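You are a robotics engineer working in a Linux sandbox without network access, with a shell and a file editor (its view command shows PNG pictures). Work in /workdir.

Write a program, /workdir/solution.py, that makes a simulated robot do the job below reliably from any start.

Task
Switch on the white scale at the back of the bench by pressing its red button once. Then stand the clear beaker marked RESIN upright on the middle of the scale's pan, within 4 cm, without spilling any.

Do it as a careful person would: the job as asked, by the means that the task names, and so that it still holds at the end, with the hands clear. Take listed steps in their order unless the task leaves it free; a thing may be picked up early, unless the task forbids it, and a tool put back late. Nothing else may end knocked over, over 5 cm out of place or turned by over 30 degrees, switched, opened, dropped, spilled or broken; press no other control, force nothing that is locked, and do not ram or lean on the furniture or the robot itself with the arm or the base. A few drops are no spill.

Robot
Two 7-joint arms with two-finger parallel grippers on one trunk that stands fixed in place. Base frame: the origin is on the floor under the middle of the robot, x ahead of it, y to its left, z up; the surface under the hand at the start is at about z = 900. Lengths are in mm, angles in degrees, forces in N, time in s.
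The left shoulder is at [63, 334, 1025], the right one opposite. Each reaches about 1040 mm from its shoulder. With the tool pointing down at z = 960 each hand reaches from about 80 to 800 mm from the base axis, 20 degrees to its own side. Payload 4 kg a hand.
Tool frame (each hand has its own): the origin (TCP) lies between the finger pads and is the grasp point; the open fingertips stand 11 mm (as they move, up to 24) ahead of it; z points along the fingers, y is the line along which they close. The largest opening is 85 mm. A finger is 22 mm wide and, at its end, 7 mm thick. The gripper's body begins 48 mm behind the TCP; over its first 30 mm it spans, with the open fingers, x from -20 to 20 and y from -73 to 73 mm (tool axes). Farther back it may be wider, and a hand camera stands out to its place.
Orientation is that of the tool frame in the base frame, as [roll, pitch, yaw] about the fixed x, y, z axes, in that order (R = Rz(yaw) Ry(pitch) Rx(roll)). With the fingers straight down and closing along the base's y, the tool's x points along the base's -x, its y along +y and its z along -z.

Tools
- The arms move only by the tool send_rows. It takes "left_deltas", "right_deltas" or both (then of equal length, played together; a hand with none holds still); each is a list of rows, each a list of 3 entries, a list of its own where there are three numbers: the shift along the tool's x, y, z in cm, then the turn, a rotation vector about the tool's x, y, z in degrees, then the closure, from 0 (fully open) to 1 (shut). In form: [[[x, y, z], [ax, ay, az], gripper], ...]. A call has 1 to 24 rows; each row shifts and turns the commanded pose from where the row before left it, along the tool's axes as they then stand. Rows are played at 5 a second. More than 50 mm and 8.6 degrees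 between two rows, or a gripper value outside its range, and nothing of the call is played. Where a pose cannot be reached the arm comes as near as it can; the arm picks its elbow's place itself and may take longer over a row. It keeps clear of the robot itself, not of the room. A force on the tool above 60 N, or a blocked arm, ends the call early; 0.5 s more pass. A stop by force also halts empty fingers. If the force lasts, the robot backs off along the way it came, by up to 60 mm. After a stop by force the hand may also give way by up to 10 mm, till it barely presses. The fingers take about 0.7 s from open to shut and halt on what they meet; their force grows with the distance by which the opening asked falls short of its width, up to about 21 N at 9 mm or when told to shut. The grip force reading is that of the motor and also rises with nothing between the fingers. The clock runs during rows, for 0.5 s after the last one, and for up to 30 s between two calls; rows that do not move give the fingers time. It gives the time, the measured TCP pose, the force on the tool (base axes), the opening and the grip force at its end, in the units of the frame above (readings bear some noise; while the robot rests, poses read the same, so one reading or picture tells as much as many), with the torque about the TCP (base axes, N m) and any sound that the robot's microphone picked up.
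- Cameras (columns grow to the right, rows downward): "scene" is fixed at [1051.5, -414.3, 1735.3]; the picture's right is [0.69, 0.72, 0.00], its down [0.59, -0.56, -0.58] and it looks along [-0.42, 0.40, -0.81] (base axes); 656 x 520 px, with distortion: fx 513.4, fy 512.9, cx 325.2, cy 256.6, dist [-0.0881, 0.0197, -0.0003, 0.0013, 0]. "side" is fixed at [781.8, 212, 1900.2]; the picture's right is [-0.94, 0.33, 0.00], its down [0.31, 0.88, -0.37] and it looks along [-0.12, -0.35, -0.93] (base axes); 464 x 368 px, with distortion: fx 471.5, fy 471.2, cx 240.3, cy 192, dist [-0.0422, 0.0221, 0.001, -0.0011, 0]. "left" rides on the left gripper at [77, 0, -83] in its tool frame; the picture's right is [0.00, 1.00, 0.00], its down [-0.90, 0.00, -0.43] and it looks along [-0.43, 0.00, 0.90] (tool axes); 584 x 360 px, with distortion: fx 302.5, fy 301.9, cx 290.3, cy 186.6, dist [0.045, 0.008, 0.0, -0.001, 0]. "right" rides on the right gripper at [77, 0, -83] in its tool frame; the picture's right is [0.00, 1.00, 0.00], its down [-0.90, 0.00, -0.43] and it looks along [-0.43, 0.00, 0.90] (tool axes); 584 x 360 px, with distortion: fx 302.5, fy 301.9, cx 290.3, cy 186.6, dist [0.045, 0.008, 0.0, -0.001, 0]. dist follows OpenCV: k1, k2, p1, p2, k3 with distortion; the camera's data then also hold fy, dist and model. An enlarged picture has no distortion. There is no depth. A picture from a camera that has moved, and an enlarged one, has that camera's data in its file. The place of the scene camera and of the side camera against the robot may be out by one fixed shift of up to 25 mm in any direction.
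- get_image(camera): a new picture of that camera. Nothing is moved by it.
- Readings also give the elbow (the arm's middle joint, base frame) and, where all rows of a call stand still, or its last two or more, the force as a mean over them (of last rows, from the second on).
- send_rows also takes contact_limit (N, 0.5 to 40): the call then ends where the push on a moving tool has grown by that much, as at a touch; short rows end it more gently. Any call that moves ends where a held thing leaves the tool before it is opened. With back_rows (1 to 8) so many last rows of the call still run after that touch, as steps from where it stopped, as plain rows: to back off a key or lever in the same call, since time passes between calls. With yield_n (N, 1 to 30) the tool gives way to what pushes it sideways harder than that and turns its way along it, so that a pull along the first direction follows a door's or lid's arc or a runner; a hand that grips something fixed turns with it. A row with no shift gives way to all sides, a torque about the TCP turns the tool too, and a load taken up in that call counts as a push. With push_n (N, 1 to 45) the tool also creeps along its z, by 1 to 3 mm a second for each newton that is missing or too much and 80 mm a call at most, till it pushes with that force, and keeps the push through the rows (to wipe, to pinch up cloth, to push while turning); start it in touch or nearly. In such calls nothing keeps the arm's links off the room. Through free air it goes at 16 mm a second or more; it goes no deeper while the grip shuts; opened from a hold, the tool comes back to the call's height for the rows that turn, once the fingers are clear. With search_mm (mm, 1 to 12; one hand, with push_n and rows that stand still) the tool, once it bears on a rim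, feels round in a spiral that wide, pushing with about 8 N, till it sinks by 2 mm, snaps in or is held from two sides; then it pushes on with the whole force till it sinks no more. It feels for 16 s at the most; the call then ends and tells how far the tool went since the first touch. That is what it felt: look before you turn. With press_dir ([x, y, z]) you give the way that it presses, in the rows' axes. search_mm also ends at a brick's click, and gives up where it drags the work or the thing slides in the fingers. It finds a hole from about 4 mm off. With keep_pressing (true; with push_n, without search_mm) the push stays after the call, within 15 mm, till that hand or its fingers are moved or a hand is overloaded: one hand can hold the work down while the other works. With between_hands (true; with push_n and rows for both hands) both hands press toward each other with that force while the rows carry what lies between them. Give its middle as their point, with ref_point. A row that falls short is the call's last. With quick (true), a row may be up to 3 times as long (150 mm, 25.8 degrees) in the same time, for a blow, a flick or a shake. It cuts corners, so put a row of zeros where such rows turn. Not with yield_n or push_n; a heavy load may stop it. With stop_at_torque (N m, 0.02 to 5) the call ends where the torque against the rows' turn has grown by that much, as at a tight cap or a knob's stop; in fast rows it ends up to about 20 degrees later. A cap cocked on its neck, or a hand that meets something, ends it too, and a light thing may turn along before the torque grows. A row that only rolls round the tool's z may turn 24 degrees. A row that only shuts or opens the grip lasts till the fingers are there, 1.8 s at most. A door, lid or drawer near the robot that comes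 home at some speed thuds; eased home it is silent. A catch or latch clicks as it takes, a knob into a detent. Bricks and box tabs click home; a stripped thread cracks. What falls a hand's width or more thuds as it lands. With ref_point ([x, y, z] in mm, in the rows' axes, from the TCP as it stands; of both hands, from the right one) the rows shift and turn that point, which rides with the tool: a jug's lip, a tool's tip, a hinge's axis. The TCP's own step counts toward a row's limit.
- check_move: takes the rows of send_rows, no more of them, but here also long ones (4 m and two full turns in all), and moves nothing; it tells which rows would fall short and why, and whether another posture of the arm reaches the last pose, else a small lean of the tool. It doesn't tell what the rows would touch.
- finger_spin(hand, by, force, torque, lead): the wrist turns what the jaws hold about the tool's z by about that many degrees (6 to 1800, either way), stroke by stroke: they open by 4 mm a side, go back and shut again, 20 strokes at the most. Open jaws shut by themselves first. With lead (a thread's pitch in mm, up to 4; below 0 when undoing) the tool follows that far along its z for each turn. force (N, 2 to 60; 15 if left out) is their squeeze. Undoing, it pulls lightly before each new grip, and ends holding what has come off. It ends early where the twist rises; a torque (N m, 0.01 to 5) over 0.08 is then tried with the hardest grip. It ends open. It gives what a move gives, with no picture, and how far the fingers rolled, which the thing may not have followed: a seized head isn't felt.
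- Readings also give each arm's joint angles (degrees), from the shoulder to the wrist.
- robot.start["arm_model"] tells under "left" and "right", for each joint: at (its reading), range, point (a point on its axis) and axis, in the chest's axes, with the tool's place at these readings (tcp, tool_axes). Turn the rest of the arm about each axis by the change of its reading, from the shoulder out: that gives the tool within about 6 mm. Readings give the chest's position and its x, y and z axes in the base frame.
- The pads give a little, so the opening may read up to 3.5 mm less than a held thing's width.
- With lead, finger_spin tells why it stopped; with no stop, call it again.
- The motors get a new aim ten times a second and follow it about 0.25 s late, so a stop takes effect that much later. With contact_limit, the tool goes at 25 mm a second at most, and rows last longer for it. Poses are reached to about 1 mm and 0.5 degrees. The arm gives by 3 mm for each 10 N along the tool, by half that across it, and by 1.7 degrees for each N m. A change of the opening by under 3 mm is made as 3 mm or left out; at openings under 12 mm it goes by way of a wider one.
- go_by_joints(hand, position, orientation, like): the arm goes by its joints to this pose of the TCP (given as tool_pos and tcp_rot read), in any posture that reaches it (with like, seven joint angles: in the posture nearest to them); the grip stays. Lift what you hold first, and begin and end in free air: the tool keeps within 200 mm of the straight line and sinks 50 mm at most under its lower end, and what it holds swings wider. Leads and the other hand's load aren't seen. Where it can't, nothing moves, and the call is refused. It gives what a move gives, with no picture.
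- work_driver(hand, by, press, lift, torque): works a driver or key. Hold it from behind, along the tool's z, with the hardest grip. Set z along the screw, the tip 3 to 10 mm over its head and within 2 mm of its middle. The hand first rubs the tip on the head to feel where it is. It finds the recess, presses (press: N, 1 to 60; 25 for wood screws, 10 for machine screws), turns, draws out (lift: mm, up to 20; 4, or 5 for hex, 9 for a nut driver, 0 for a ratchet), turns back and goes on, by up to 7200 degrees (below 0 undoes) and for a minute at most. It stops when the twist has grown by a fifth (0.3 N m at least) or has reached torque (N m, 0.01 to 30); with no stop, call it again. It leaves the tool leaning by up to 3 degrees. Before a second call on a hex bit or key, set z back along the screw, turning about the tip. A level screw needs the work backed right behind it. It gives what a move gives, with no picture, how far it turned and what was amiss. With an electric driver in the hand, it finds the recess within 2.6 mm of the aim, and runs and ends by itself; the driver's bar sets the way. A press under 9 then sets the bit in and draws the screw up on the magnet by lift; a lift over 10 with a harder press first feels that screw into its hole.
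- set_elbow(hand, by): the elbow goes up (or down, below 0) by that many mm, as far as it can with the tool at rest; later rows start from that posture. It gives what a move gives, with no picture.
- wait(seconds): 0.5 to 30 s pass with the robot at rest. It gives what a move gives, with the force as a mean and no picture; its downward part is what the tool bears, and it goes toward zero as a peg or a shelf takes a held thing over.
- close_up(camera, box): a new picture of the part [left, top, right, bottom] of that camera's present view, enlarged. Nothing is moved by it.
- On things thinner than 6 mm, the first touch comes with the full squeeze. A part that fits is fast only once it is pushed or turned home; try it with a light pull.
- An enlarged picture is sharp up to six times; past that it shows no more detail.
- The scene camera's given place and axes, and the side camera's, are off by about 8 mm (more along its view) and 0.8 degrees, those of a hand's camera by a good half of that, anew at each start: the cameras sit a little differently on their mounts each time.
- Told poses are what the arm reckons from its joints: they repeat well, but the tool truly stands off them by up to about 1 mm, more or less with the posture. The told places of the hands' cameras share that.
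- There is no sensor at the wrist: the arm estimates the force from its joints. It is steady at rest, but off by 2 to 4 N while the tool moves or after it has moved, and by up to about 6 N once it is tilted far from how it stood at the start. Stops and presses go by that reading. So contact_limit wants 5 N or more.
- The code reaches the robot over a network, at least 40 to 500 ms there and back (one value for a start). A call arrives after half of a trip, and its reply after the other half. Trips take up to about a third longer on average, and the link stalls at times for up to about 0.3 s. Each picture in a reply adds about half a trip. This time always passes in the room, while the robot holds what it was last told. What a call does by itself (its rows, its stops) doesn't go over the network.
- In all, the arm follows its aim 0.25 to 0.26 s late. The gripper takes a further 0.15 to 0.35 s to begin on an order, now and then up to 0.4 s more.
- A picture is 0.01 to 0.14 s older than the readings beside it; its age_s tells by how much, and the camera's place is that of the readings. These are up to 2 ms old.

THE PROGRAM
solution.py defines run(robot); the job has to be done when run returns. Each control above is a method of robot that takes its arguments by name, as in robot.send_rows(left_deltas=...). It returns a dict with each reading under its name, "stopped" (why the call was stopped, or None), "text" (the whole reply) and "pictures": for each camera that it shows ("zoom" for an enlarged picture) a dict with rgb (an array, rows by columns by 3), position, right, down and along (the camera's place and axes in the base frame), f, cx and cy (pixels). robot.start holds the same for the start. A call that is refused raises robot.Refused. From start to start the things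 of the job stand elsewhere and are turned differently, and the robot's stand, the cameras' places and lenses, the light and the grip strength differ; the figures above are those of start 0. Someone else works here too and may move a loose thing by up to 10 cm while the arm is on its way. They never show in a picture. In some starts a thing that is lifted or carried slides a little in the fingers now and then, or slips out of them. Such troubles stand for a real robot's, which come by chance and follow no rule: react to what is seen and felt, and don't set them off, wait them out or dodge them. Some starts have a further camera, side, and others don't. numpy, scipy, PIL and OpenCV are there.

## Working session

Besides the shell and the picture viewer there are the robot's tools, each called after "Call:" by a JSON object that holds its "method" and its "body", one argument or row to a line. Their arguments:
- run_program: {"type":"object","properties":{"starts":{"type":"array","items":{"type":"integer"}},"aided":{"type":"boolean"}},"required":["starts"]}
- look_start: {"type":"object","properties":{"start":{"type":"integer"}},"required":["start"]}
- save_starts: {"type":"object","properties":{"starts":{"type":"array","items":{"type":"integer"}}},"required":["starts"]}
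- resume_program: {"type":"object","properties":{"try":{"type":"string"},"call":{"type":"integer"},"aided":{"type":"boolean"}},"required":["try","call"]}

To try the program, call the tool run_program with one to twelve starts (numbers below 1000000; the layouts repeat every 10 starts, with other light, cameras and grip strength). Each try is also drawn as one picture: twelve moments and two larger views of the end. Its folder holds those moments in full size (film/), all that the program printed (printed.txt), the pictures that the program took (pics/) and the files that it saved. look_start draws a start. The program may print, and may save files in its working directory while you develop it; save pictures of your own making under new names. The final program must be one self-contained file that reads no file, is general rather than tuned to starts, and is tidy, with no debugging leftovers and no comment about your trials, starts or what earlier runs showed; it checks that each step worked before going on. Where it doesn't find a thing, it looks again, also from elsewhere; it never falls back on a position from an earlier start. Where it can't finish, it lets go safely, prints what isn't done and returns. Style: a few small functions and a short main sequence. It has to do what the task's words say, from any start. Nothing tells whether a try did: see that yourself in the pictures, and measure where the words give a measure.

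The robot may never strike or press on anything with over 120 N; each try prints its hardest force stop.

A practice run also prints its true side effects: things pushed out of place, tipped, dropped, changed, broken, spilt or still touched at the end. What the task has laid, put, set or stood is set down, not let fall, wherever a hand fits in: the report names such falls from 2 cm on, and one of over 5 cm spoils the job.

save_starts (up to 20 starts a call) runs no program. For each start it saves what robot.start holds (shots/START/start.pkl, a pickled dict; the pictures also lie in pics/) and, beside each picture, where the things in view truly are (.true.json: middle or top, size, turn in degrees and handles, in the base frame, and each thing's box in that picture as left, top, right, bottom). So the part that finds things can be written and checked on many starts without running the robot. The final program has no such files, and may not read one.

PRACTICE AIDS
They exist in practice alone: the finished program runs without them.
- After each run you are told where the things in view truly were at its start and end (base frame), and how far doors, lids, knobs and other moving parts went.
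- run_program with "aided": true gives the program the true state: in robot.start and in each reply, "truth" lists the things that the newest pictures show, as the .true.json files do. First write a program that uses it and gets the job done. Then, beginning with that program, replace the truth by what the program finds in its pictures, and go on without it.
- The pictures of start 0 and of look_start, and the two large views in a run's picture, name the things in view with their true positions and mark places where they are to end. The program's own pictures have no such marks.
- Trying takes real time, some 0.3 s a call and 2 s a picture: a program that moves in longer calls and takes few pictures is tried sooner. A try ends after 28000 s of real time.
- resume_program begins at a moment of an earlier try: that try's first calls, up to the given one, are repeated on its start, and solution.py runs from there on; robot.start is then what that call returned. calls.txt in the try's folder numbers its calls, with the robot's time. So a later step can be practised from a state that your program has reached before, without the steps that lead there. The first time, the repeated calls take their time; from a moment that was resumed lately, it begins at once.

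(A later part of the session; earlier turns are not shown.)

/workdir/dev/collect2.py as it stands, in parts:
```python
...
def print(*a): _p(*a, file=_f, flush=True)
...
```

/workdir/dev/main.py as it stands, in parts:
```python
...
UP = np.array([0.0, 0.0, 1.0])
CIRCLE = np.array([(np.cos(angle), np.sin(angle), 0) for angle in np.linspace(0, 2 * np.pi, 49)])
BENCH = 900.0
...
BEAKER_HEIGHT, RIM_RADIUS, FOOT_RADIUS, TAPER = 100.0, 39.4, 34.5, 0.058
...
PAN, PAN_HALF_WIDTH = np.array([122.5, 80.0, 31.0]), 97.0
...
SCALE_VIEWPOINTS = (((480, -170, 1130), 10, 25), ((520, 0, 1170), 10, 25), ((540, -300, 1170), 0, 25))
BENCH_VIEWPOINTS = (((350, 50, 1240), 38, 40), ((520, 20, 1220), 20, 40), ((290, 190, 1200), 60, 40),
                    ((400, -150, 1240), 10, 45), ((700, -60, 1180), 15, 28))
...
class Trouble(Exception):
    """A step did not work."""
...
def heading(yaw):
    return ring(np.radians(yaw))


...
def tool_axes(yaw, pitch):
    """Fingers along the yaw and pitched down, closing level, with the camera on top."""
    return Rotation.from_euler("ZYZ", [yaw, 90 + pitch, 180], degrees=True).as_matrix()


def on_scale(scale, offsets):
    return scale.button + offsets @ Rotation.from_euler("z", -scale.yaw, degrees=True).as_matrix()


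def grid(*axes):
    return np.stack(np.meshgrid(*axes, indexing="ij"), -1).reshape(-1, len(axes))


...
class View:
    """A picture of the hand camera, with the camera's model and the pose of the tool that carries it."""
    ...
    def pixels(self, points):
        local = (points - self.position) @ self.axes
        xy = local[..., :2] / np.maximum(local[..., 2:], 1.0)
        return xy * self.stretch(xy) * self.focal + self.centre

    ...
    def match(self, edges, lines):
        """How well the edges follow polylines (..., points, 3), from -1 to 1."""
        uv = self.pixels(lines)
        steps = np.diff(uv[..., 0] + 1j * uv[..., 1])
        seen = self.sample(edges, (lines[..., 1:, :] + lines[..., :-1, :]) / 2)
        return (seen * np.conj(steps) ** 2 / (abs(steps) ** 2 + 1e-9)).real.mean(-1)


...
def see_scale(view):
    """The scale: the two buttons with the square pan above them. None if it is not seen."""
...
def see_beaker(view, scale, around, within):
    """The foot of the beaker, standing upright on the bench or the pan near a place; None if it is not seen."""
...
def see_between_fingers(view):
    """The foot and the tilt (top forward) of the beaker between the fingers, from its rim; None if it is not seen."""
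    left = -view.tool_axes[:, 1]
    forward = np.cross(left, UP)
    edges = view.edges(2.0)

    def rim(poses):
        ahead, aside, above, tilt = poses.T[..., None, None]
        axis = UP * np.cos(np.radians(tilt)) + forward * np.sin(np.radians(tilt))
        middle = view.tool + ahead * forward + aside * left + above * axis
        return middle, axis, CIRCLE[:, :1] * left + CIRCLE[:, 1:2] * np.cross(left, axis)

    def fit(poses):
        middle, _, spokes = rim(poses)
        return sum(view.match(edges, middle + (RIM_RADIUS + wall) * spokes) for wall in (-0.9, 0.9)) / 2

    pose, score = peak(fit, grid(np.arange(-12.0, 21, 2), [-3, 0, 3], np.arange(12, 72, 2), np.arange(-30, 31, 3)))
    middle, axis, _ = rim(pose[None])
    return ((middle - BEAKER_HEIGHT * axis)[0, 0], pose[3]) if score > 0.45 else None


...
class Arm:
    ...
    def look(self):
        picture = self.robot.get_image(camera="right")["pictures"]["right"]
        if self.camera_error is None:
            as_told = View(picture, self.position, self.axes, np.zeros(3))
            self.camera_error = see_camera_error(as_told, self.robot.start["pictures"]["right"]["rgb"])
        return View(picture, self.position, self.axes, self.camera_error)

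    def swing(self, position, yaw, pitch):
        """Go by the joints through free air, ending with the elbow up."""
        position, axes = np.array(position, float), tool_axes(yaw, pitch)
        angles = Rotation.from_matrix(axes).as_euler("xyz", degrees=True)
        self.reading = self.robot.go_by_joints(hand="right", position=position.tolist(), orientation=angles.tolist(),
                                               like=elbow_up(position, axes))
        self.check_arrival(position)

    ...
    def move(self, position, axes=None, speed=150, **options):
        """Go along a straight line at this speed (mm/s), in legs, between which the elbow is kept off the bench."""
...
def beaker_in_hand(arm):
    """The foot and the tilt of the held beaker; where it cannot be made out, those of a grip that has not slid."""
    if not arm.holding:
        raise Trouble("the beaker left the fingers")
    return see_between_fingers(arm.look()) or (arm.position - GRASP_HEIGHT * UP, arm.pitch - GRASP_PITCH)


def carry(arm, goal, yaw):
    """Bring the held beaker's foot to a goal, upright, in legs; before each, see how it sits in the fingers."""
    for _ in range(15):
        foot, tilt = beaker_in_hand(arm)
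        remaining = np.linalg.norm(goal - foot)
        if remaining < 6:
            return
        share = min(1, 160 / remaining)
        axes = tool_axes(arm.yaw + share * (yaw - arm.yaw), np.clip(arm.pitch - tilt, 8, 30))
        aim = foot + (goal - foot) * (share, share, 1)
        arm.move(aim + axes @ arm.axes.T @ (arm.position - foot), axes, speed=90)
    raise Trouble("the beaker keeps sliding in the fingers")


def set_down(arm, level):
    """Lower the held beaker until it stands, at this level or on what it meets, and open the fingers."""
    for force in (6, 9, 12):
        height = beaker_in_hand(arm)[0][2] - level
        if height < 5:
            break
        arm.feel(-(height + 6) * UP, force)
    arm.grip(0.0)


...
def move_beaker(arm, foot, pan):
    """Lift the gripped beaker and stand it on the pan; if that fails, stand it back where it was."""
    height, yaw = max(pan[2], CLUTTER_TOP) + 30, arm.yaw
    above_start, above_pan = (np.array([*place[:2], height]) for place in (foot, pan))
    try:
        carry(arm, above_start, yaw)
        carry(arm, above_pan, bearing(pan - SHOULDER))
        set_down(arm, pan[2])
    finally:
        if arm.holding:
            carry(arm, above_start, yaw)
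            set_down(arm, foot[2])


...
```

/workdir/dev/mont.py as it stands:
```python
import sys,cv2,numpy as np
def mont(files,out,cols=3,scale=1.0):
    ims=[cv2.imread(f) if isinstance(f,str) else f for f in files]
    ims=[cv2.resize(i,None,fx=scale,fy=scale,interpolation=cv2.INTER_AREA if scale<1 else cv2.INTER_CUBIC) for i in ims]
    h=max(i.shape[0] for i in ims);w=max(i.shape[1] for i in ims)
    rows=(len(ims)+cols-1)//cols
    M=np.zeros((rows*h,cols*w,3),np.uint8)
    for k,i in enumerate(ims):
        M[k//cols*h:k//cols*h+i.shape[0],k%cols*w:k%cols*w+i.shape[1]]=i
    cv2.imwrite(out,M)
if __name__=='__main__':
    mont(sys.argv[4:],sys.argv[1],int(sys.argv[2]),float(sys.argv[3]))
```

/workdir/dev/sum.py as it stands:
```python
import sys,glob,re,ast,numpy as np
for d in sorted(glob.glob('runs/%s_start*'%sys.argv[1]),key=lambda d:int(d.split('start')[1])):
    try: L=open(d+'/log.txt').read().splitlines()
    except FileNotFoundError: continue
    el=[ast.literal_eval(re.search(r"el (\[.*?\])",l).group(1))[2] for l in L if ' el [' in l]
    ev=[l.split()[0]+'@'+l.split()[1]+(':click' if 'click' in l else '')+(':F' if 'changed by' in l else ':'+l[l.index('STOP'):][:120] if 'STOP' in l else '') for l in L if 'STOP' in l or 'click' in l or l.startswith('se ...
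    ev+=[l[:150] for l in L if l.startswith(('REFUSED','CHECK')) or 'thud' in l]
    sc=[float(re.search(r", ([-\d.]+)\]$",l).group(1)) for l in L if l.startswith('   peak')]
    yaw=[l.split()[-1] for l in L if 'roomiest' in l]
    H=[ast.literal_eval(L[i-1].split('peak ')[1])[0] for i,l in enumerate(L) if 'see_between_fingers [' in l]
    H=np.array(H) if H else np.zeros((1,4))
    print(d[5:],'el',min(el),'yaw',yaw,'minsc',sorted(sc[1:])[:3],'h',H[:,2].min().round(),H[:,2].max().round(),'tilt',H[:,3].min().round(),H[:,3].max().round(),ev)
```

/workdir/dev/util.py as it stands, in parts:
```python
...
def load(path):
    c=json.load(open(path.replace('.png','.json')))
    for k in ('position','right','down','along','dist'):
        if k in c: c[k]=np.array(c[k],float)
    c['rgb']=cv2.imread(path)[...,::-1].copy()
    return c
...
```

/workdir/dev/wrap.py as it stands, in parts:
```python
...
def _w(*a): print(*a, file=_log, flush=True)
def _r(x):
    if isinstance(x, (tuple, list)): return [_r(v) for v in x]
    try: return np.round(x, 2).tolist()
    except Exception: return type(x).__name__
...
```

View /workdir/view/a.png

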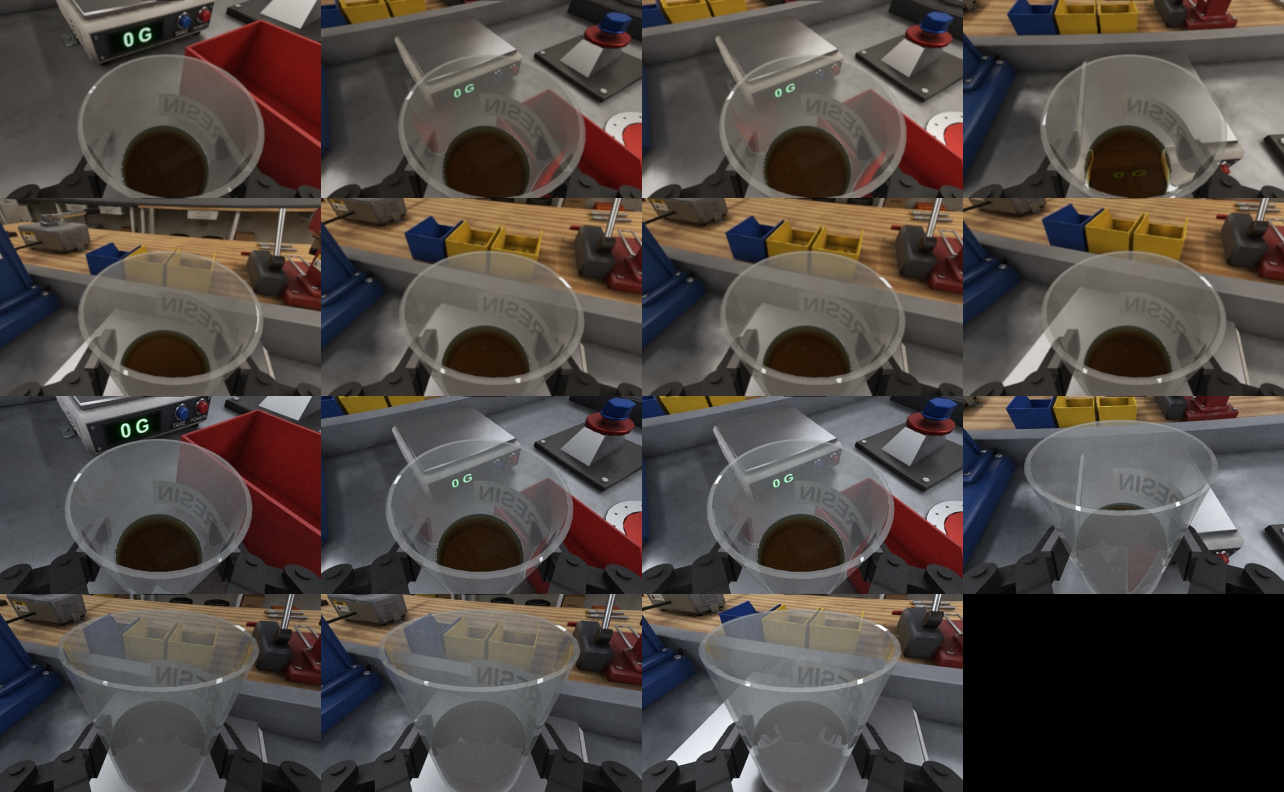

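```bash
cd /workdir && cat > dev/t11.py <<'E'
import sys; sys.path.insert(0,'dev')
import pickle
from main import *
from mont import mont
ims=[]
S=[s for s in pickle.load(open('runs/009_start130/shots.pkl','rb')) if s['caller']=='beaker_in_hand']
for e in S[2:4]:
    v=View(e['pic'],*e['pose'],e['err']); foot,t=see_between_fingers(v)
    left=-v.tool_axes[:,1]; f=np.cross(left,UP); ax=UP*np.cos(np.radians(t))+f*np.sin(np.radians(t))
    im=v.rgb[...,::-1].copy()
    for p in v.pixels(foot+100*ax+RIM_RADIUS*(CIRCLE[:,:1]*left+CIRCLE[:,1:2]*np.cross(left,ax))): cv2.circle(im,tuple(p.astype(int)),1,(0,0,255),-1)
    ims.append(im); print(foot,t,e['pic'].get('age_s'),e['pic']['position'],v.tool+v.tool_axes@np.array([77,0,-83]))
mont(ims,'view/a.png',2,1.0)
E
python dev/t11.py; grep -A3 -B1 "PIC 1[12] " runs/009_start130/log.txt | cut -c1-200
```

```text
[ 667.47646686   63.87927659 1003.72835926] -0.7788038317481937 0.019 [ 624.3   90.2 1158. ] [ 624.57534225   90.70052758 1158.88889988]
[ 813.5026365    14.74520665 1029.56855834] 27.144298711157067 0.02 [ 769.4   13.6 1160.7] [ 769.34561727   14.93620329 1161.25167879]
   see_between_fingers [[667.44, 63.7, 1004.5], -0.93]
PIC 11 beaker_in_hand None
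   peak [[4.66, -0.36, 48.62, -0.78], 0.71]
   see_between_fingers [[667.48, 63.88, 1003.73], -0.78]
send_rows 88.0 [813.2, 9.8, 1057.0] [179.0, -65.8, -4.8] F [-2.3, 1.1, -1.1] q [38, 48, 1, 66, 79, 40, -97] el [307.0, -141.2, 1309.0] op 73.9 20.8  None
PIC 12 beaker_in_hand None
   peak [[13.85, 4.95, 69.21, 27.14], 0.78]
   see_between_fingers [[813.5, 14.75, 1029.57], 27.14]
send_rows 92.5 [950.6, -48.6, 1031.9] [-179.2, -81.7, 17.4] F [-2.4, 1.3, -0.6] q [5, 62, -29, 62, 169, 25, -146] el [431.0, -303.0, 1222.1] op 73.3 19.5  None
```

View /workdir/view/a.png

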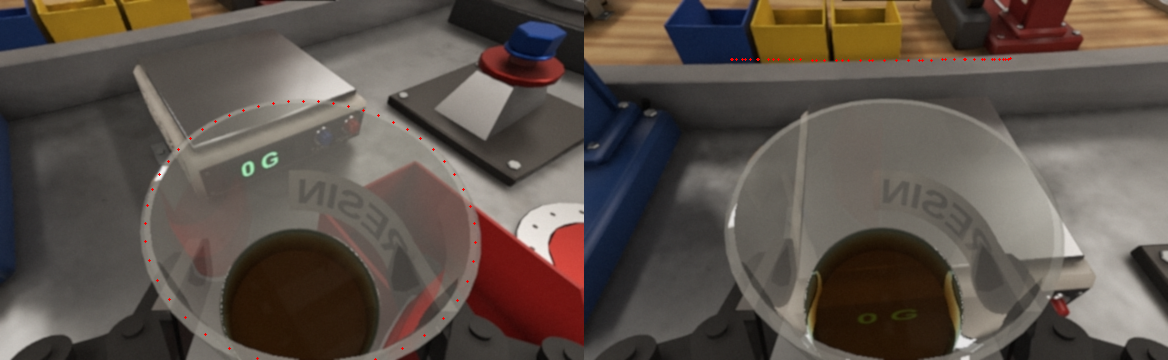

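```bash
cd /workdir && python - <<'E'
s=open('dev/main.py').read()
old=s[s.index("        middle, _, spokes = rim(poses)"):s.index("    pose, score = peak(fit, grid(np.arange(-12.0")]
new='''        middle, axis, spokes = rim(poses)
        to_camera = view.position - middle
        face_on = ((to_camera * axis).sum(-1) / np.linalg.norm(to_camera, axis=-1))[:, 0]
        shape = sum(view.match(edges, middle + (RIM_RADIUS + wall) * spokes) for wall in (-0.9, 0.9)) / 2
        return shape * np.clip(face_on / 0.4, 0, 1)  # seen edge-on, a rim would match any straight line

'''
s=s.replace(old,new)
old=s[s.index("def carry"):s.index("def set_down")]
new='''def carry(arm, place, height, yaw):
    """Bring the held beaker over a place, upright and at least this high; see how it sits before each leg."""
    for _ in range(15):
        foot, tilt = beaker_in_hand(arm)
        way = np.array([*place[:2], max(height, foot[2])]) - foot
        if np.linalg.norm(way) < 6:
            return
        share = min(1, 160 / np.linalg.norm(way))
        axes = tool_axes(arm.yaw + share * (yaw - arm.yaw), np.clip(arm.pitch - tilt, 8, 30))
        arm.move(foot + way * (share, share, 1) + axes @ arm.axes.T @ (arm.position - foot), axes, speed=40)
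    raise Trouble("the beaker keeps sliding in the fingers")


'''
s=s.replace(old,new)
s=s.replace("""    above_start, above_pan = (np.array([*place[:2], height]) for place in (foot, pan))
""","").replace("carry(arm, above_start, yaw)","carry(arm, foot, height, yaw)").replace("carry(arm, above_pan, bearing","carry(arm, pan, height, bearing")
open('dev/main.py','w').write(s)
E
cat > dev/t12.py <<'E'
import sys; sys.path.insert(0,'dev')
import pickle,glob,main as M
from main import *
out=[];pk=M.peak
def peak(*a):
    o=pk(*a); out.append(np.append(*o)); return o
M.peak=peak
for d in sorted(sum([glob.glob('runs/%s_start*'%a) for a in sys.argv[1:]],[])):
    out.clear()
    for e in pickle.load(open(d+'/shots.pkl','rb')):
        if e['caller']=='beaker_in_hand': see_between_fingers(View(e['pic'],*e['pose'],e['err']))
    o=np.array(out); print(d[5:],'h',o[:,2].round().astype(int),'t',o[:,3].round().astype(int),o[:,4].min().round(2))
E
python dev/t12.py 009; cat dev/main.py dev/wrap.py > solution.py
```

```text
009_start1039 h [48 39 39 39 40 41 41 41 41 41 42] t [ 0 -1  0  0  0  1 -1  0  0  0  0] 0.71
009_start1140 h [50 49 50 62 69 69 68] t [-1  0  0  7  0 -2  1] 0.61
009_start1246 h [50 50 49 50 50 50 50 51 50] t [ 0 -1 -1  1 -1  1 -1 -1  0] 0.66
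009_start130 h [49 49 49 48 51 50 49 50] t [  1  -1  -1  -1 -12  -2  -2  -2] 0.7
009_start231 h [48 48 48 48 48 48 48 48 49] t [-1  0  0  0 -1  1  0  0  0] 0.74
009_start332 h [50 40 40 40 40 41 41 42 41 42 42] t [-2  1  0  0  0  1  1  0  0  0  0] 0.71
009_start433 h [49 34 37 36 35 38 38 38] t [-1  4  2  2 -1  1  1  0] 0.65
009_start534 h [49 49 50 48 48 49 49 49] t [ 0 -1 -1  0  1  0  0  0] 0.76
009_start635 h [49 49 48 49 50 50 50 49] t [-1 -1 -1  1  0  0  1  0] 0.77
009_start736 h [52 52 52 52 52 57 56 56 56] t [-1  3  3 -2  2  1 -2 -2 -1] 0.67
009_start837 h [48 48 47 49 48 49 49 48 48] t [ 0 -1 -1  1 -1  0  0  0  0] 0.66
009_start938 h [49 49 48 48 50 49 50 50] t [ 0 -1  0 -1  3 -3 -3 -1] 0.68
```

Call:
{"method": "run_program", "body": {
  "starts": [1140,23]
}}

```text
start 1140: the program ran to its end; ended at 132 s after 66 calls; force stops 0; side effects: none; picture: runs/010_start1140/film.png
truly, at the start (base frame, mm): parts scale power button middle [832.0, -120.0, 942.0], slid to -0.0 (shut 0.0, open 4.0); resin cup middle [668.0, 64.0, 950.0], turned 17.0 degrees; parts scale pan top [955.0, -40.0, 973.0], turned -90.0 degrees; brake disc middle [580.0, -223.0, 902.0], turned -90.0 degrees; yellow valve spring retainer middle [580.0, 320.0, 955.0], slid to -0.0 (shut 0.0, open 16.0); finished parts bin middle [650.0, -53.0, 937.0], turned -90.0 degrees; valve spring middle [580.0, 320.0, 917.0], turned 90.0 degrees; blue valve spring retainer middle [655.0, 320.0, 955.0], slid to -0.0 (shut 0.0, open 16.0); centre nut middle [790.0, -340.0, 1004.0], turned 90.0 degrees; valve spring middle [655.0, 320.0, 917.0], turned 90.0 degrees; brake disc middle [590.0, -523.0, 902.0], turned -90.0 degrees
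truly, at the end (base frame, mm): parts scale power button middle [832.0, -120.0, 942.0], slid to -0.0 (shut 0.0, open 4.0); resin cup middle [957.0, -44.0, 1023.0], turned 69.0 degrees; parts scale pan top [955.0, -40.0, 973.0], turned -90.0 degrees; parts scale tare button middle [832.0, -80.0, 942.0], slid to -0.0 (shut 0.0, open 4.0); finished parts bin middle [650.0, -53.0, 937.0], turned -90.0 degrees; centre nut middle [790.0, -340.0, 1004.0], turned 90.0 degrees; spring tester lever middle [911.0, 238.0, 1291.0], turned to -0.0 degrees (shut 0.0, open 70.0); brake disc middle [580.0, -223.0, 902.0], turned -90.0 degrees; spring tester ram middle [935.0, 300.0, 1157.0], slid to -0.0 (shut 0.0, open 75.0); spring tester zero button middle [843.0, 260.0, 924.0], slid to -0.0 (shut 0.0, open 4.0); screwdriver middle [350.0, 850.0, 912.0], turned -80.0 degrees
truly, parts that move: parts scale power button slides from 0 (shut) to 4 (open) mm: -0 at the start, -0 to 3.2 on the way, -0 at the end; yellow valve spring retainer slides from 0 (shut) to 16 (open) mm: -0 at the start, -0 to -0 on the way, -0 at the end; blue valve spring retainer slides from 0 (shut) to 16 (open) mm: -0 at the start, -0 to -0 on the way, -0 at the end; parts scale tare button slides from 0 (shut) to 4 (open) mm: -0 at the start, -0 to -0 on the way, -0 at the end; spring tester zero button slides from 0 (shut) to 4 (open) mm: -0 at the start, -0 to -0 on the way, -0 at the end; red valve spring retainer slides from 0 (shut) to 16 (open) mm: -0 at the start, -0 to -0 on the way, -0 at the end; red hub bearing slides from 0 (shut) to 14 (open) mm: 0 at the start, 0 to 0 on the way, 0 at the end; spring tester lever turns from 0 (shut) to 70 (open) degrees: -0 at the start, -0 to -0 on the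 way, -0 at the end
Done: the scale is on and the beaker stands on the middle of its pan.

start 23: the program ran to its end; ended at 104 s after 62 calls; force stops 0; side effects: none; picture: runs/010_start23/film.png
truly, at the start (base frame, mm): parts scale power button middle [832.0, -170.0, 942.0], slid to -0.0 (shut 0.0, open 4.0); resin cup middle [675.0, 7.0, 950.0], turned 105.0 degrees; parts scale pan top [955.0, -90.0, 973.0], turned -90.0 degrees; finished parts bin middle [575.0, -200.0, 937.0], turned -90.0 degrees; brake disc middle [505.0, -370.0, 902.0], turned -90.0 degrees; yellow valve spring retainer middle [580.0, 270.0, 955.0], slid to -0.0 (shut 0.0, open 16.0); valve spring middle [580.0, 270.0, 917.0], turned 90.0 degrees; blue valve spring retainer middle [655.0, 270.0, 955.0], slid to -0.0 (shut 0.0, open 16.0); valve spring middle [655.0, 270.0, 917.0], turned 90.0 degrees; centre nut middle [790.0, -390.0, 1004.0], turned 90.0 degrees
truly, at the end (base frame, mm): parts scale power button middle [832.0, -170.0, 942.0], slid to -0.0 (shut 0.0, open 4.0); resin cup middle [956.0, -90.0, 1023.0], turned 92.0 degrees; parts scale pan top [955.0, -90.0, 973.0], turned -90.0 degrees; parts scale tare button middle [832.0, -130.0, 942.0], slid to -0.0 (shut 0.0, open 4.0); centre nut middle [790.0, -390.0, 1004.0], turned 90.0 degrees; finished parts bin middle [575.0, -200.0, 937.0], turned -90.0 degrees; spring tester lever middle [911.0, 188.0, 1291.0], turned to -0.0 degrees (shut 0.0, open 70.0); spring tester ram middle [935.0, 250.0, 1157.0], slid to -0.0 (shut 0.0, open 75.0); spring tester zero button middle [843.0, 210.0, 924.0], slid to -0.0 (shut 0.0, open 4.0); screwdriver middle [350.0, 800.0, 912.0], turned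 -80.0 degrees; red valve spring retainer middle [730.0, 270.0, 955.0], slid to -0.0 (shut 0.0, open 16.0)
truly, parts that move: parts scale power button slides from 0 (shut) to 4 (open) mm: -0 at the start, -0 to 3.9 on the way, -0 at the end; yellow valve spring retainer slides from 0 (shut) to 16 (open) mm: -0 at the start, -0 to -0 on the way, -0 at the end; blue valve spring retainer slides from 0 (shut) to 16 (open) mm: -0 at the start, -0 to -0 on the way, -0 at the end; parts scale tare button slides from 0 (shut) to 4 (open) mm: -0 at the start, -0 to -0 on the way, -0 at the end; spring tester zero button slides from 0 (shut) to 4 (open) mm: -0 at the start, -0 to -0 on the way, -0 at the end; red valve spring retainer slides from 0 (shut) to 16 (open) mm: -0 at the start, -0 to -0 on the way, -0 at the end; spring tester lever turns from 0 (shut) to 70 (open) degrees: -0 at the start, -0 to -0 on the way, -0 at the end; red hub bearing slides from 0 (shut) to 14 (open) mm: 0 at the start, 0 to 0 on the way, 0 at the end
Done: the scale is on and the beaker stands on the middle of its pan.
```

```bash
cd /workdir && python dev/t12.py 010; python dev/sum.py 010
```

```text
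010_start1140 h [53 34 36 36 42 41 41 41] t [ 0 10 -1  0  0  0  0 -1] 0.67
010_start23 h [50 49 49 53 52 53 53] t [-1  1  1  2 -1 -1  0] 0.66
010_start23 el 1260.0 yaw ['29.21'] minsc [0.66, 0.66, 0.67] h 49.0 53.0 tilt -1.0 2.0 ['send_rows@26.2:click:F']
010_start1140 el 1218.0 yaw ['-31.75'] minsc [0.67, 0.67, 0.73] h 34.0 53.0 tilt -1.0 10.0 ['send_rows@30.5:click:F', 'send_rows@123.3:F']
```

```bash
cd /workdir && sed -i 's/axes, speed=40)/axes, speed=80)/; s/np.arange(12, 72, 2)/np.arange(10, 82, 2)/' dev/main.py && cat > dev/faultD.py <<'E'

_sc, _fb = find_scale, find_beaker
def find_scale(arm):
    for vp in SCALE_VIEWPOINTS:
        arm.swing(*vp); s = see_scale(arm.look()); _w('VPS', vp, s and _r(on_scale(s, PAN)))
        if s is not None: last = s
    return last
def find_beaker(arm, scale):
    for position, yaw, pitch in BENCH_VIEWPOINTS:
        arm.swing(position, yaw, pitch)
        foot = see_beaker(arm.look(), scale, np.array([*position[:2], BENCH]) + 250 * heading(yaw), 400)
        _w('VPB', position, _r(foot))
    return _fb(arm, scale)
_wb = weigh_beaker
def weigh_beaker(arm, scale):
    _wb(arm, scale)
    find_beaker(arm, scale)
E
cat dev/main.py dev/wrap.py dev/faultD.py > solution.py
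```

```text
(no output)
```

Call:
{"method": "run_program", "body": {
  "starts": [40,46,44,42],
  "aided": true
}}

```text
start 40: the program ran to its end; ended at 182 s after 88 calls; force stops 0; side effects: none; picture: runs/011_start40/film.png
truly, at the start (base frame, mm): parts scale power button middle [833.0, -120.0, 942.0], slid to -0.0 (shut 0.0, open 4.0); resin cup middle [668.0, 64.0, 950.0], turned 17.0 degrees; parts scale pan top [955.0, -40.0, 973.0], turned -90.0 degrees; brake disc middle [580.0, -223.0, 902.0], turned -90.0 degrees; yellow valve spring retainer middle [580.0, 320.0, 955.0], slid to -0.0 (shut 0.0, open 16.0); finished parts bin middle [650.0, -53.0, 937.0], turned -90.0 degrees; valve spring middle [580.0, 320.0, 917.0], turned 90.0 degrees; blue valve spring retainer middle [655.0, 320.0, 955.0], slid to -0.0 (shut 0.0, open 16.0); valve spring middle [655.0, 320.0, 917.0], turned 90.0 degrees
truly, at the end (base frame, mm): parts scale power button middle [833.0, -120.0, 942.0], slid to -0.0 (shut 0.0, open 4.0); resin cup middle [953.0, -41.0, 1023.0], turned 63.0 degrees; parts scale pan top [955.0, -40.0, 973.0], turned -90.0 degrees; finished parts bin middle [650.0, -53.0, 937.0], turned -90.0 degrees; brake disc middle [580.0, -223.0, 902.0], turned -90.0 degrees; yellow valve spring retainer middle [580.0, 320.0, 955.0], slid to -0.0 (shut 0.0, open 16.0); screwdriver middle [350.0, 850.0, 912.0], turned -80.0 degrees; blue valve spring retainer middle [655.0, 320.0, 955.0], slid to -0.0 (shut 0.0, open 16.0); parts scale tare button middle [833.0, -80.0, 942.0], slid to -0.0 (shut 0.0, open 4.0); valve spring middle [580.0, 320.0, 917.0], turned 90.0 degrees
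truly, parts that move: parts scale power button slides from 0 (shut) to 4 (open) mm: -0 at the start, -0 to 4 on the way, -0 at the end; yellow valve spring retainer slides from 0 (shut) to 16 (open) mm: -0 at the start, -0 to -0 on the way, -0 at the end; blue valve spring retainer slides from 0 (shut) to 16 (open) mm: -0 at the start, -0 to -0 on the way, -0 at the end; parts scale tare button slides from 0 (shut) to 4 (open) mm: -0 at the start, -0 to -0 on the way, -0 at the end; red valve spring retainer slides from 0 (shut) to 16 (open) mm: -0 at the start, -0 to -0 on the way, -0 at the end; spring tester zero button slides from 0 (shut) to 4 (open) mm: -0 at the start, -0 to -0 on the way, -0 at the end; spring tester lever turns from 0 (shut) to 70 (open) degrees: -0 at the start, -0 to -0 on the way, -0 at the end; spring tester ram slides from 0 (shut) to 75 (open) mm: -0 at the start, -0 to -0 on the way, -0 at the end
Done: the scale is on and the beaker stands on the middle of its pan.

start 46: the program ran to its end; ended at 164 s after 93 calls; force stops 0; side effects: none; picture: runs/011_start46/film.png
truly, at the start (base frame, mm): parts scale power button middle [732.0, -170.0, 942.0], slid to -0.0 (shut 0.0, open 4.0); resin cup middle [416.0, 366.0, 950.0], turned -1.0 degrees; parts scale pan top [855.0, -90.0, 973.0], turned -90.0 degrees; brake disc middle [480.0, -261.0, 902.0], turned -90.0 degrees; yellow valve spring retainer middle [480.0, 270.0, 955.0], slid to -0.0 (shut 0.0, open 16.0); finished parts bin middle [550.0, -91.0, 937.0], turned -90.0 degrees; valve spring middle [480.0, 270.0, 917.0], turned 90.0 degrees; blue valve spring retainer middle [555.0, 270.0, 955.0], slid to -0.0 (shut 0.0, open 16.0); valve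 spring middle [555.0, 270.0, 917.0], turned 90.0 degrees; centre nut middle [690.0, -390.0, 1004.0], turned 90.0 degrees; red valve spring retainer middle [630.0, 270.0, 955.0], slid to -0.0 (shut 0.0, open 16.0); red hub bearing middle [530.0, 380.0, 934.0], slid to 0.0 (shut 0.0, open 14.0); wheel hub middle [530.0, 380.0, 914.0], turned 90.0 degrees; parts scale tare button middle [732.0, -130.0, 942.0], slid to -0.0 (shut 0.0, open 4.0); valve spring middle [630.0, 270.0, 917.0], turned 90.0 degrees; brake disc middle [490.0, -561.0, 902.0], turned -90.0 degrees
truly, at the end (base frame, mm): parts scale power button middle [732.0, -170.0, 942.0], slid to -0.0 (shut 0.0, open 4.0); resin cup middle [858.0, -93.0, 1023.0], turned -34.0 degrees; parts scale pan top [855.0, -90.0, 973.0], turned -90.0 degrees; finished parts bin middle [550.0, -91.0, 937.0], turned -90.0 degrees; spring tester lever middle [811.0, 188.0, 1291.0], turned to -0.0 degrees (shut 0.0, open 70.0); blue valve spring retainer middle [555.0, 270.0, 955.0], slid to -0.0 (shut 0.0, open 16.0); yellow valve spring retainer middle [480.0, 270.0, 955.0], slid to -0.0 (shut 0.0, open 16.0); screwdriver middle [250.0, 800.0, 912.0], turned -80.0 degrees; red valve spring retainer middle [630.0, 270.0, 955.0], slid to -0.0 (shut 0.0, open 16.0); parts scale tare button middle [732.0, -130.0, 942.0], slid to -0.0 (shut 0.0, open 4.0); spring tester ram middle [835.0, 250.0, 1157.0], slid to -0.0 (shut 0.0, open 75.0); valve spring middle [555.0, 270.0, 917.0], turned 90.0 degrees; valve spring middle [480.0, 270.0, 917.0], turned 90.0 degrees; valve spring middle [630.0, 270.0, 917.0], turned 90.0 degrees; spring tester zero button middle [743.0, 210.0, 924.0], slid to -0.0 (shut 0.0, open 4.0); brake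 disc middle [480.0, -261.0, 902.0], turned -90.0 degrees
truly, parts that move: parts scale power button slides from 0 (shut) to 4 (open) mm: -0 at the start, -0 to 4 on the way, -0 at the end; yellow valve spring retainer slides from 0 (shut) to 16 (open) mm: -0 at the start, -0 to -0 on the way, -0 at the end; blue valve spring retainer slides from 0 (shut) to 16 (open) mm: -0 at the start, -0 to -0 on the way, -0 at the end; red valve spring retainer slides from 0 (shut) to 16 (open) mm: -0 at the start, -0 to -0 on the way, -0 at the end; red hub bearing slides from 0 (shut) to 14 (open) mm: 0 at the start, 0 to 0 on the way, 0 at the end; parts scale tare button slides from 0 (shut) to 4 (open) mm: -0 at the start, -0 to -0 on the way, -0 at the end; gold hub bearing slides from 0 (shut) to 14 (open) mm: 0 at the start, 0 to 0 on the way, 0 at the end; spring tester lever turns from 0 (shut) to 70 (open) degrees: -0 at the start, -0 to -0 on the way, -0 at the end
Done: the scale is on and the beaker stands on the middle of its pan.

start 44: the program ran to its end; ended at 183 s after 90 calls; force stops 0; side effects: none; picture: runs/011_start44/film.png
truly, at the start (base frame, mm): parts scale power button middle [833.0, -70.0, 942.0], slid to -0.0 (shut 0.0, open 4.0); resin cup middle [655.0, 264.0, 950.0], turned -140.0 degrees; parts scale pan top [955.0, 10.0, 973.0], turned -90.0 degrees; brake disc middle [580.0, -145.0, 902.0], turned -90.0 degrees; yellow valve spring retainer middle [580.0, 370.0, 955.0], slid to -0.0 (shut 0.0, open 16.0); finished parts bin middle [650.0, 25.0, 937.0], turned -90.0 degrees; valve spring middle [580.0, 370.0, 917.0], turned 90.0 degrees; blue valve spring retainer middle [655.0, 370.0, 955.0],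 slid to -0.0 (shut 0.0, open 16.0)
truly, at the end (base frame, mm): parts scale power button middle [833.0, -70.0, 942.0], slid to -0.0 (shut 0.0, open 4.0); resin cup middle [959.0, 13.0, 1023.0], turned -163.0 degrees; parts scale pan top [955.0, 10.0, 973.0], turned -90.0 degrees; finished parts bin middle [650.0, 25.0, 937.0], turned -90.0 degrees; brake disc middle [580.0, -145.0, 902.0], turned -90.0 degrees; parts scale tare button middle [833.0, -30.0, 942.0], slid to -0.0 (shut 0.0, open 4.0); yellow valve spring retainer middle [580.0, 370.0, 955.0], slid to -0.0 (shut 0.0, open 16.0); screwdriver middle [350.0, 900.0, 912.0], turned -80.0 degrees
truly, parts that move: parts scale power button slides from 0 (shut) to 4 (open) mm: -0 at the start, -0 to 3.2 on the way, -0 at the end; yellow valve spring retainer slides from 0 (shut) to 16 (open) mm: -0 at the start, -0 to -0 on the way, -0 at the end; blue valve spring retainer slides from 0 (shut) to 16 (open) mm: -0 at the start, -0 to -0 on the way, -0 at the end; parts scale tare button slides from 0 (shut) to 4 (open) mm: -0 at the start, -0 to -0 on the way, -0 at the end; spring tester zero button slides from 0 (shut) to 4 (open) mm: -0 at the start, -0 to -0 on the way, -0 at the end; red valve spring retainer slides from 0 (shut) to 16 (open) mm: -0 at the start, -0 to -0 on the way, -0 at the end; spring tester lever turns from 0 (shut) to 70 (open) degrees: -0 at the start, -0 to -0 on the way, -0 at the end; red hub bearing slides from 0 (shut) to 14 (open) mm: 0 at the start, 0 to 0 on the way, 0 at the end
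Done: the scale is on and the beaker stands on the middle of its pan.

start 42: the program ran to its end; ended at 236 s after 132 calls; force stops 0; side effects: none; picture: runs/011_start42/film.png
truly, at the start (base frame, mm): parts scale power button middle [782.0, -120.0, 942.0], slid to -0.0 (shut 0.0, open 4.0); resin cup middle [324.0, 300.0, 950.0], turned 127.0 degrees; parts scale pan top [905.0, -40.0, 973.0], turned -90.0 degrees; finished parts bin middle [561.0, -150.0, 937.0], turned -90.0 degrees; brake disc middle [491.0, -320.0, 902.0], turned -90.0 degrees; yellow valve spring retainer middle [530.0, 320.0, 955.0], slid to -0.0 (shut 0.0, open 16.0); valve spring middle [530.0, 320.0, 917.0], turned 90.0 degrees; centre nut middle [740.0, -340.0, 1004.0], turned 90.0 degrees; blue valve spring retainer middle [605.0, 320.0, 955.0], slid to -0.0 (shut 0.0, open 16.0); valve spring middle [605.0, 320.0, 917.0], turned 90.0 degrees; parts scale tare button middle [782.0, -80.0, 942.0], slid to -0.0 (shut 0.0, open 4.0); red valve spring retainer middle [680.0, 320.0, 955.0], slid to -0.0 (shut 0.0, open 16.0)
truly, at the end (base frame, mm): parts scale power button middle [782.0, -120.0, 942.0], slid to -0.0 (shut 0.0, open 4.0); resin cup middle [906.0, -41.0, 1023.0], turned 77.0 degrees; parts scale pan top [905.0, -40.0, 973.0], turned -90.0 degrees; finished parts bin middle [561.0, -150.0, 937.0], turned -90.0 degrees; parts scale tare button middle [782.0, -80.0, 942.0], slid to -0.0 (shut 0.0, open 4.0); yellow valve spring retainer middle [530.0, 320.0, 955.0], slid to -0.0 (shut 0.0, open 16.0); screwdriver middle [300.0, 850.0, 912.0], turned -80.0 degrees; blue valve spring retainer middle [605.0, 320.0, 955.0], slid to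 -0.0 (shut 0.0, open 16.0); spring tester lever middle [861.0, 238.0, 1291.0], turned to -0.0 degrees (shut 0.0, open 70.0); red valve spring retainer middle [680.0, 320.0, 955.0], slid to -0.0 (shut 0.0, open 16.0); valve spring middle [530.0, 320.0, 917.0], turned 90.0 degrees; valve spring middle [605.0, 320.0, 917.0], turned 90.0 degrees; gold hub bearing middle [540.0, 550.0, 934.0], slid to 0.0 (shut 0.0, open 14.0)
truly, parts that move: parts scale power button slides from 0 (shut) to 4 (open) mm: -0 at the start, -0 to 3.6 on the way, -0 at the end; yellow valve spring retainer slides from 0 (shut) to 16 (open) mm: -0 at the start, -0 to -0 on the way, -0 at the end; blue valve spring retainer slides from 0 (shut) to 16 (open) mm: -0 at the start, -0 to -0 on the way, -0 at the end; parts scale tare button slides from 0 (shut) to 4 (open) mm: -0 at the start, -0 to -0 on the way, -0 at the end; red valve spring retainer slides from 0 (shut) to 16 (open) mm: -0 at the start, -0 to -0 on the way, -0 at the end; gold hub bearing slides from 0 (shut) to 14 (open) mm: 0 at the start, 0 to 0 on the way, 0 at the end; spring tester lever turns from 0 (shut) to 70 (open) degrees: -0 at the start, -0 to -0 on the way, -0 at the end; spring tester zero button slides from 0 (shut) to 4 (open) mm: -0 at the start, -0 to -0 on the way, -0 at the end
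Done: the scale is on and the beaker stands on the middle of its pan.
```

```bash
cd /workdir && python dev/sum.py 011; for d in runs/011_start*; do echo $d; grep -B1 -E "^VP" $d/log.txt | grep -v '^--' | paste - - | sed 's/   peak \[\[.*\], \(.*\)\]\tVPB/\1/; s/.*VPS/S/' | cut -c1-80; done
```

```text
011_start40 el 1217.0 yaw ['-31.4'] minsc [0.35, 0.41, 0.41] h 50.0 54.0 tilt -2.0 3.0 ['send_rows@49.3:click:F']
011_start42 el 1293.9 yaw ['67.41'] minsc [0.41, 0.41, 0.45] h 35.0 49.0 tilt -6.0 5.0 ['send_rows@49.7:click:F', 'send_rows@198.2:F']
011_start44 el 1224.9 yaw ['45.51'] minsc [0.38, 0.4, 0.43] h 49.0 51.0 tilt -2.0 2.0 ['send_rows@51.6:click:F', 'send_rows@144.8:F']
011_start46 el 1314.9 yaw ['48.13'] minsc [0.34, 0.35, 0.37] h 48.0 53.0 tilt -1.0 4.0 ['send_rows@45.8:click:F']
runs/011_start40
S ((480, -170, 1130), 10, 25) [959.81, -37.16, 973.0]
S ((520, 0, 1170), 10, 25) [957.21, -38.13, 973.0]
S ((540, -300, 1170), 0, 25) [961.95, -33.71, 973.0]
0.84 (350, 50, 1240) [668.03, 67.6, 900.0]
0.78 (520, 20, 1220) [669.74, 68.0, 900.0]
0.44 (290, 190, 1200) NoneType
0.79 (400, -150, 1240) [671.08, 69.39, 900.0]
0.35 (700, -60, 1180) NoneType
0.41 (350, 50, 1240) NoneType
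0.51 (520, 20, 1220) [950.31, -37.84, 973.0]
0.46 (290, 190, 1200) NoneType
0.45 (400, -150, 1240) NoneType
0.73 (700, -60, 1180) [958.24, -38.32, 973.0]
runs/011_start42
S ((480, -170, 1130), 10, 25) [912.58, -42.31, 973.0]
S ((520, 0, 1170), 10, 25) [910.15, -43.85, 973.0]
S ((540, -300, 1170), 0, 25) [911.31, -39.25, 973.0]
0.84 (350, 50, 1240) [328.39, 300.6, 900.0]
0.41 (520, 20, 1220) NoneType
0.85 (290, 190, 1200) [327.74, 301.82, 900.0]
0.45 (400, -150, 1240) NoneType
0.41 (700, -60, 1180) NoneType
0.45 (350, 50, 1240) NoneType
0.56 (520, 20, 1220) [917.84, -45.76, 973.0]
0.45 (290, 190, 1200) NoneType
0.45 (400, -150, 1240) NoneType
0.66 (700, -60, 1180) [913.54, -43.04, 973.0]
runs/011_start44
S ((480, -170, 1130), 10, 25) [956.12, 14.99, 973.0]
S ((520, 0, 1170), 10, 25) [958.84, 10.96, 973.0]
S ((540, -300, 1170), 0, 25) [951.31, 15.91, 973.0]
0.77 (350, 50, 1240) [653.53, 265.79, 900.0]
0.76 (520, 20, 1220) [651.88, 264.9, 900.0]
0.87 (290, 190, 1200) [657.74, 266.88, 900.0]
0.65 (400, -150, 1240) [652.03, 264.55, 900.0]
0.38 (700, -60, 1180) NoneType
0.43 (350, 50, 1240) NoneType
0.52 (520, 20, 1220) [597.88, 384.19, 900.0]
0.4 (290, 190, 1200) NoneType
0.45 (400, -150, 1240) NoneType
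0.7 (700, -60, 1180) [960.99, 15.91, 973.0]
runs/011_start46
S ((480, -170, 1130), 10, 25) [854.5, -93.66, 973.0]
S ((520, 0, 1170), 10, 25) [853.8, -96.82, 973.0]
S ((540, -300, 1170), 0, 25) [854.57, -93.21, 973.0]
0.78 (350, 50, 1240) [418.2, 360.23, 900.0]
0.35 (520, 20, 1220) NoneType
0.74 (290, 190, 1200) [414.8, 361.25, 900.0]
0.53 (400, -150, 1240) [463.84, -245.58, 900.0]
0.34 (700, -60, 1180) NoneType
0.47 (350, 50, 1240) NoneType
0.76 (520, 20, 1220) [859.94, -99.41, 973.0]
0.37 (290, 190, 1200) NoneType
0.53 (400, -150, 1240) [464.65, -245.24, 900.0]
0.74 (700, -60, 1180) [858.3, -96.09, 973.0]
```

```bash
cd /workdir && sed -n '/roomiest/,/weigh_beaker/p' runs/011_start42/log.txt | grep -v -e peak | sed 's/ F \[.*\] q/ q/; s/ el \[.*\] op/ op/' | cut -c1-130 | tail -n +18 | head -70
```

```text
send_rows 126.0 [322.4, 294.1, 1070.7] [-179.9, -61.7, 67.4] q [65, 22, -2, 106, 0, -10, 1] op 75.6 22.7  None
PIC 18 beaker_in_hand ([323.0, 297.0, 1058.0], 4)
   see_between_fingers [[322.77, 291.39, 1007.55], 4.58]
send_rows 129.5 [323.5, 297.0, 1069.2] [179.9, -66.1, 67.6] q [65, 24, -2, 110, 0, -20, 1] op 75.6 22.9  None
PIC 19 beaker_in_hand ([325.0, 300.0, 1057.0], 1)
   see_between_fingers [[328.48, 306.09, 1005.28], -4.73]
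send_rows 132.7 [322.1, 294.7, 1070.8] [-179.6, -61.3, 67.1] q [65, 22, -2, 106, -1, -10, 1] op 75.6 22.7  None
PIC 20 beaker_in_hand ([323.0, 297.0, 1059.0], 5)
   see_between_fingers [[322.09, 290.42, 1008.18], 5.21]
send_rows 136.3 [323.2, 297.3, 1069.8] [179.3, -66.5, 68.1] q [66, 24, -2, 110, -1, -20, 2] op 75.6 22.4  None
PIC 21 beaker_in_hand ([325.0, 301.0, 1058.0], 2)
   see_between_fingers [[328.45, 307.78, 1005.89], -5.6]
send_rows 140.1 [322.5, 294.4, 1071.2] [-179.6, -61.2, 67.1] q [65, 22, -2, 106, -1, -9, 1] op 75.6 22.9  None
PIC 22 beaker_in_hand ([324.0, 297.0, 1059.0], 5)
   see_between_fingers [[322.85, 290.46, 1008.46], 5.23]
send_rows 143.3 [322.9, 296.4, 1070.5] [179.6, -66.2, 67.9] q [65, 24, -2, 110, -1, -19, 2] op 75.6 22.3  None
PIC 23 beaker_in_hand ([324.0, 300.0, 1059.0], 1)
   see_between_fingers [[328.08, 305.96, 1006.76], -4.89]
send_rows 146.5 [322.3, 294.5, 1072.5] [-179.7, -61.5, 67.2] q [65, 22, -2, 106, -1, -10, 2] op 75.6 22.4  None
PIC 24 beaker_in_hand ([323.0, 297.0, 1060.0], 4)
   see_between_fingers [[322.67, 291.46, 1009.85], 4.84]
send_rows 149.7 [322.6, 296.6, 1071.8] [179.9, -66.2, 67.5] q [65, 23, -2, 110, -1, -19, 2] op 75.6 23.1  None
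PIC 25 beaker_in_hand ([324.0, 300.0, 1060.0], 1)
   see_between_fingers [[327.71, 306.53, 1008.08], -4.89]
send_rows 153.0 [322.4, 293.6, 1072.7] [-180.0, -61.2, 67.4] q [65, 22, -2, 106, -1, -9, 2] op 75.6 22.7  None
PIC 26 beaker_in_hand ([324.0, 296.0, 1061.0], 5)
   see_between_fingers [[322.51, 290.02, 1010.77], 5.21]
send_rows 156.5 [323.4, 297.2, 1072.3] [-179.9, -66.3, 67.4] q [65, 24, -3, 110, -1, -19, 2] op 75.6 22.6  None
PIC 27 beaker_in_hand ([325.0, 301.0, 1061.0], 1)
   see_between_fingers [[328.65, 307.12, 1008.63], -5.1]
send_rows 159.8 [322.1, 293.8, 1073.6] [179.9, -61.7, 67.6] q [65, 22, -2, 106, -1, -10, 2] op 75.6 23.0  None
PIC 28 beaker_in_hand ([323.0, 296.0, 1062.0], 4)
   see_between_fingers [[322.59, 291.8, 1010.85], 4.13]
send_rows 162.9 [322.6, 296.1, 1072.9] [179.7, -65.6, 67.8] q [65, 23, -2, 109, -1, -18, 2] op 75.6 22.7  None
PIC 29 beaker_in_hand ([325.0, 300.0, 1062.0], 1)
   see_between_fingers [[325.9, 299.28, 1011.11], -0.05]
PIC 30 beaker_in_hand ([325.0, 300.0, 1062.0], 1)
   see_between_fingers [[326.79, 299.93, 1010.6], 0.2]
send_rows 169.7 [460.6, 216.5, 1073.4] [-179.9, -65.5, 55.6] q [50, 23, -3, 109, 8, -18, -5] op 75.6 23.0  None
PIC 31 beaker_in_hand ([463.0, 220.0, 1061.0], 1)
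   see_between_fingers [[466.06, 222.98, 1008.89], -3.25]
send_rows 174.6 [599.7, 139.4, 1072.6] [-179.0, -62.4, 44.0] q [31, 27, -10, 99, 15, -8, -10] op 75.6 23.4  None
PIC 32 beaker_in_hand ([602.0, 141.0, 1061.0], 3)
   see_between_fingers [[603.01, 138.96, 1009.62], 2.25]
send_rows 180.0 [734.8, 56.1, 1074.1] [179.6, -64.8, 33.5] q [23, 34, -7, 89, 15, -7, -10] op 75.6 22.8  None
send_rows 181.0 [735.5, 58.0, 1071.9] [179.7, -64.7, 33.5] q [24, 34, -7, 88, 15, -7, -10] op 75.6 22.8  None
PIC 33 beaker_in_hand ([738.0, 60.0, 1060.0], 2)
   see_between_fingers [[738.42, 59.1, 1009.89], 0.4]
send_rows 186.0 [873.1, -23.6, 1071.9] [-179.6, -65.4, 21.5] q [18, 45, -5, 68, 14, 2, -11] op 75.6 22.8  None
PIC 34 beaker_in_hand ([876.0, -22.0, 1060.0], 1)
   see_between_fingers [[876.38, -22.42, 1009.83], -0.29]
send_rows 189.8 [904.3, -42.6, 1071.3] [-179.9, -64.7, 19.0] q [17, 48, -4, 60, 14, 7, -11] op 75.6 22.7  None
PIC 35 beaker_in_hand ([907.0, -41.0, 1060.0], 2)
   see_between_fingers [[907.58, -41.21, 1009.6], -0.02]
PIC 36 beaker_in_hand ([907.0, -41.0, 1060.0], 2)
   see_between_fingers [[907.58, -41.2, 1009.71], -0.02]
send_rows 198.2 [903.1, -42.6, 1035.7] [-179.3, -65.2, 18.5] q [18, 50, -2, 64, 13, 1, -12] op 75.6 22.8  STOP stopped in row 22 (
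PIC 37 beaker_in_hand ([907.0, -41.0, 1024.0], 1)
   see_between_fingers [[908.07, -41.89, 973.05], -0.86]
send_rows 201.8 [903.1, -42.5, 1035.9] [179.3, -64.8, 19.8] q [18, 50, -2, 64, 13, 2, -12] op 85.3 0.1  None
send_rows 204.1 [851.4, -61.3, 1045.8] [179.2, -64.8, 19.8] q [19, 42, 1, 78, 12, -5, -12] op 85.3 0.0  None
send_rows 206.3 [803.6, -77.6, 1130.0] [179.3, -64.7, 19.8] q [17, 31, -2, 82, 12, 2, -11] op 84.8 0.1  None
PIC 38 weigh_beaker ([906.0, -41.0, 1023.0], 0)
```

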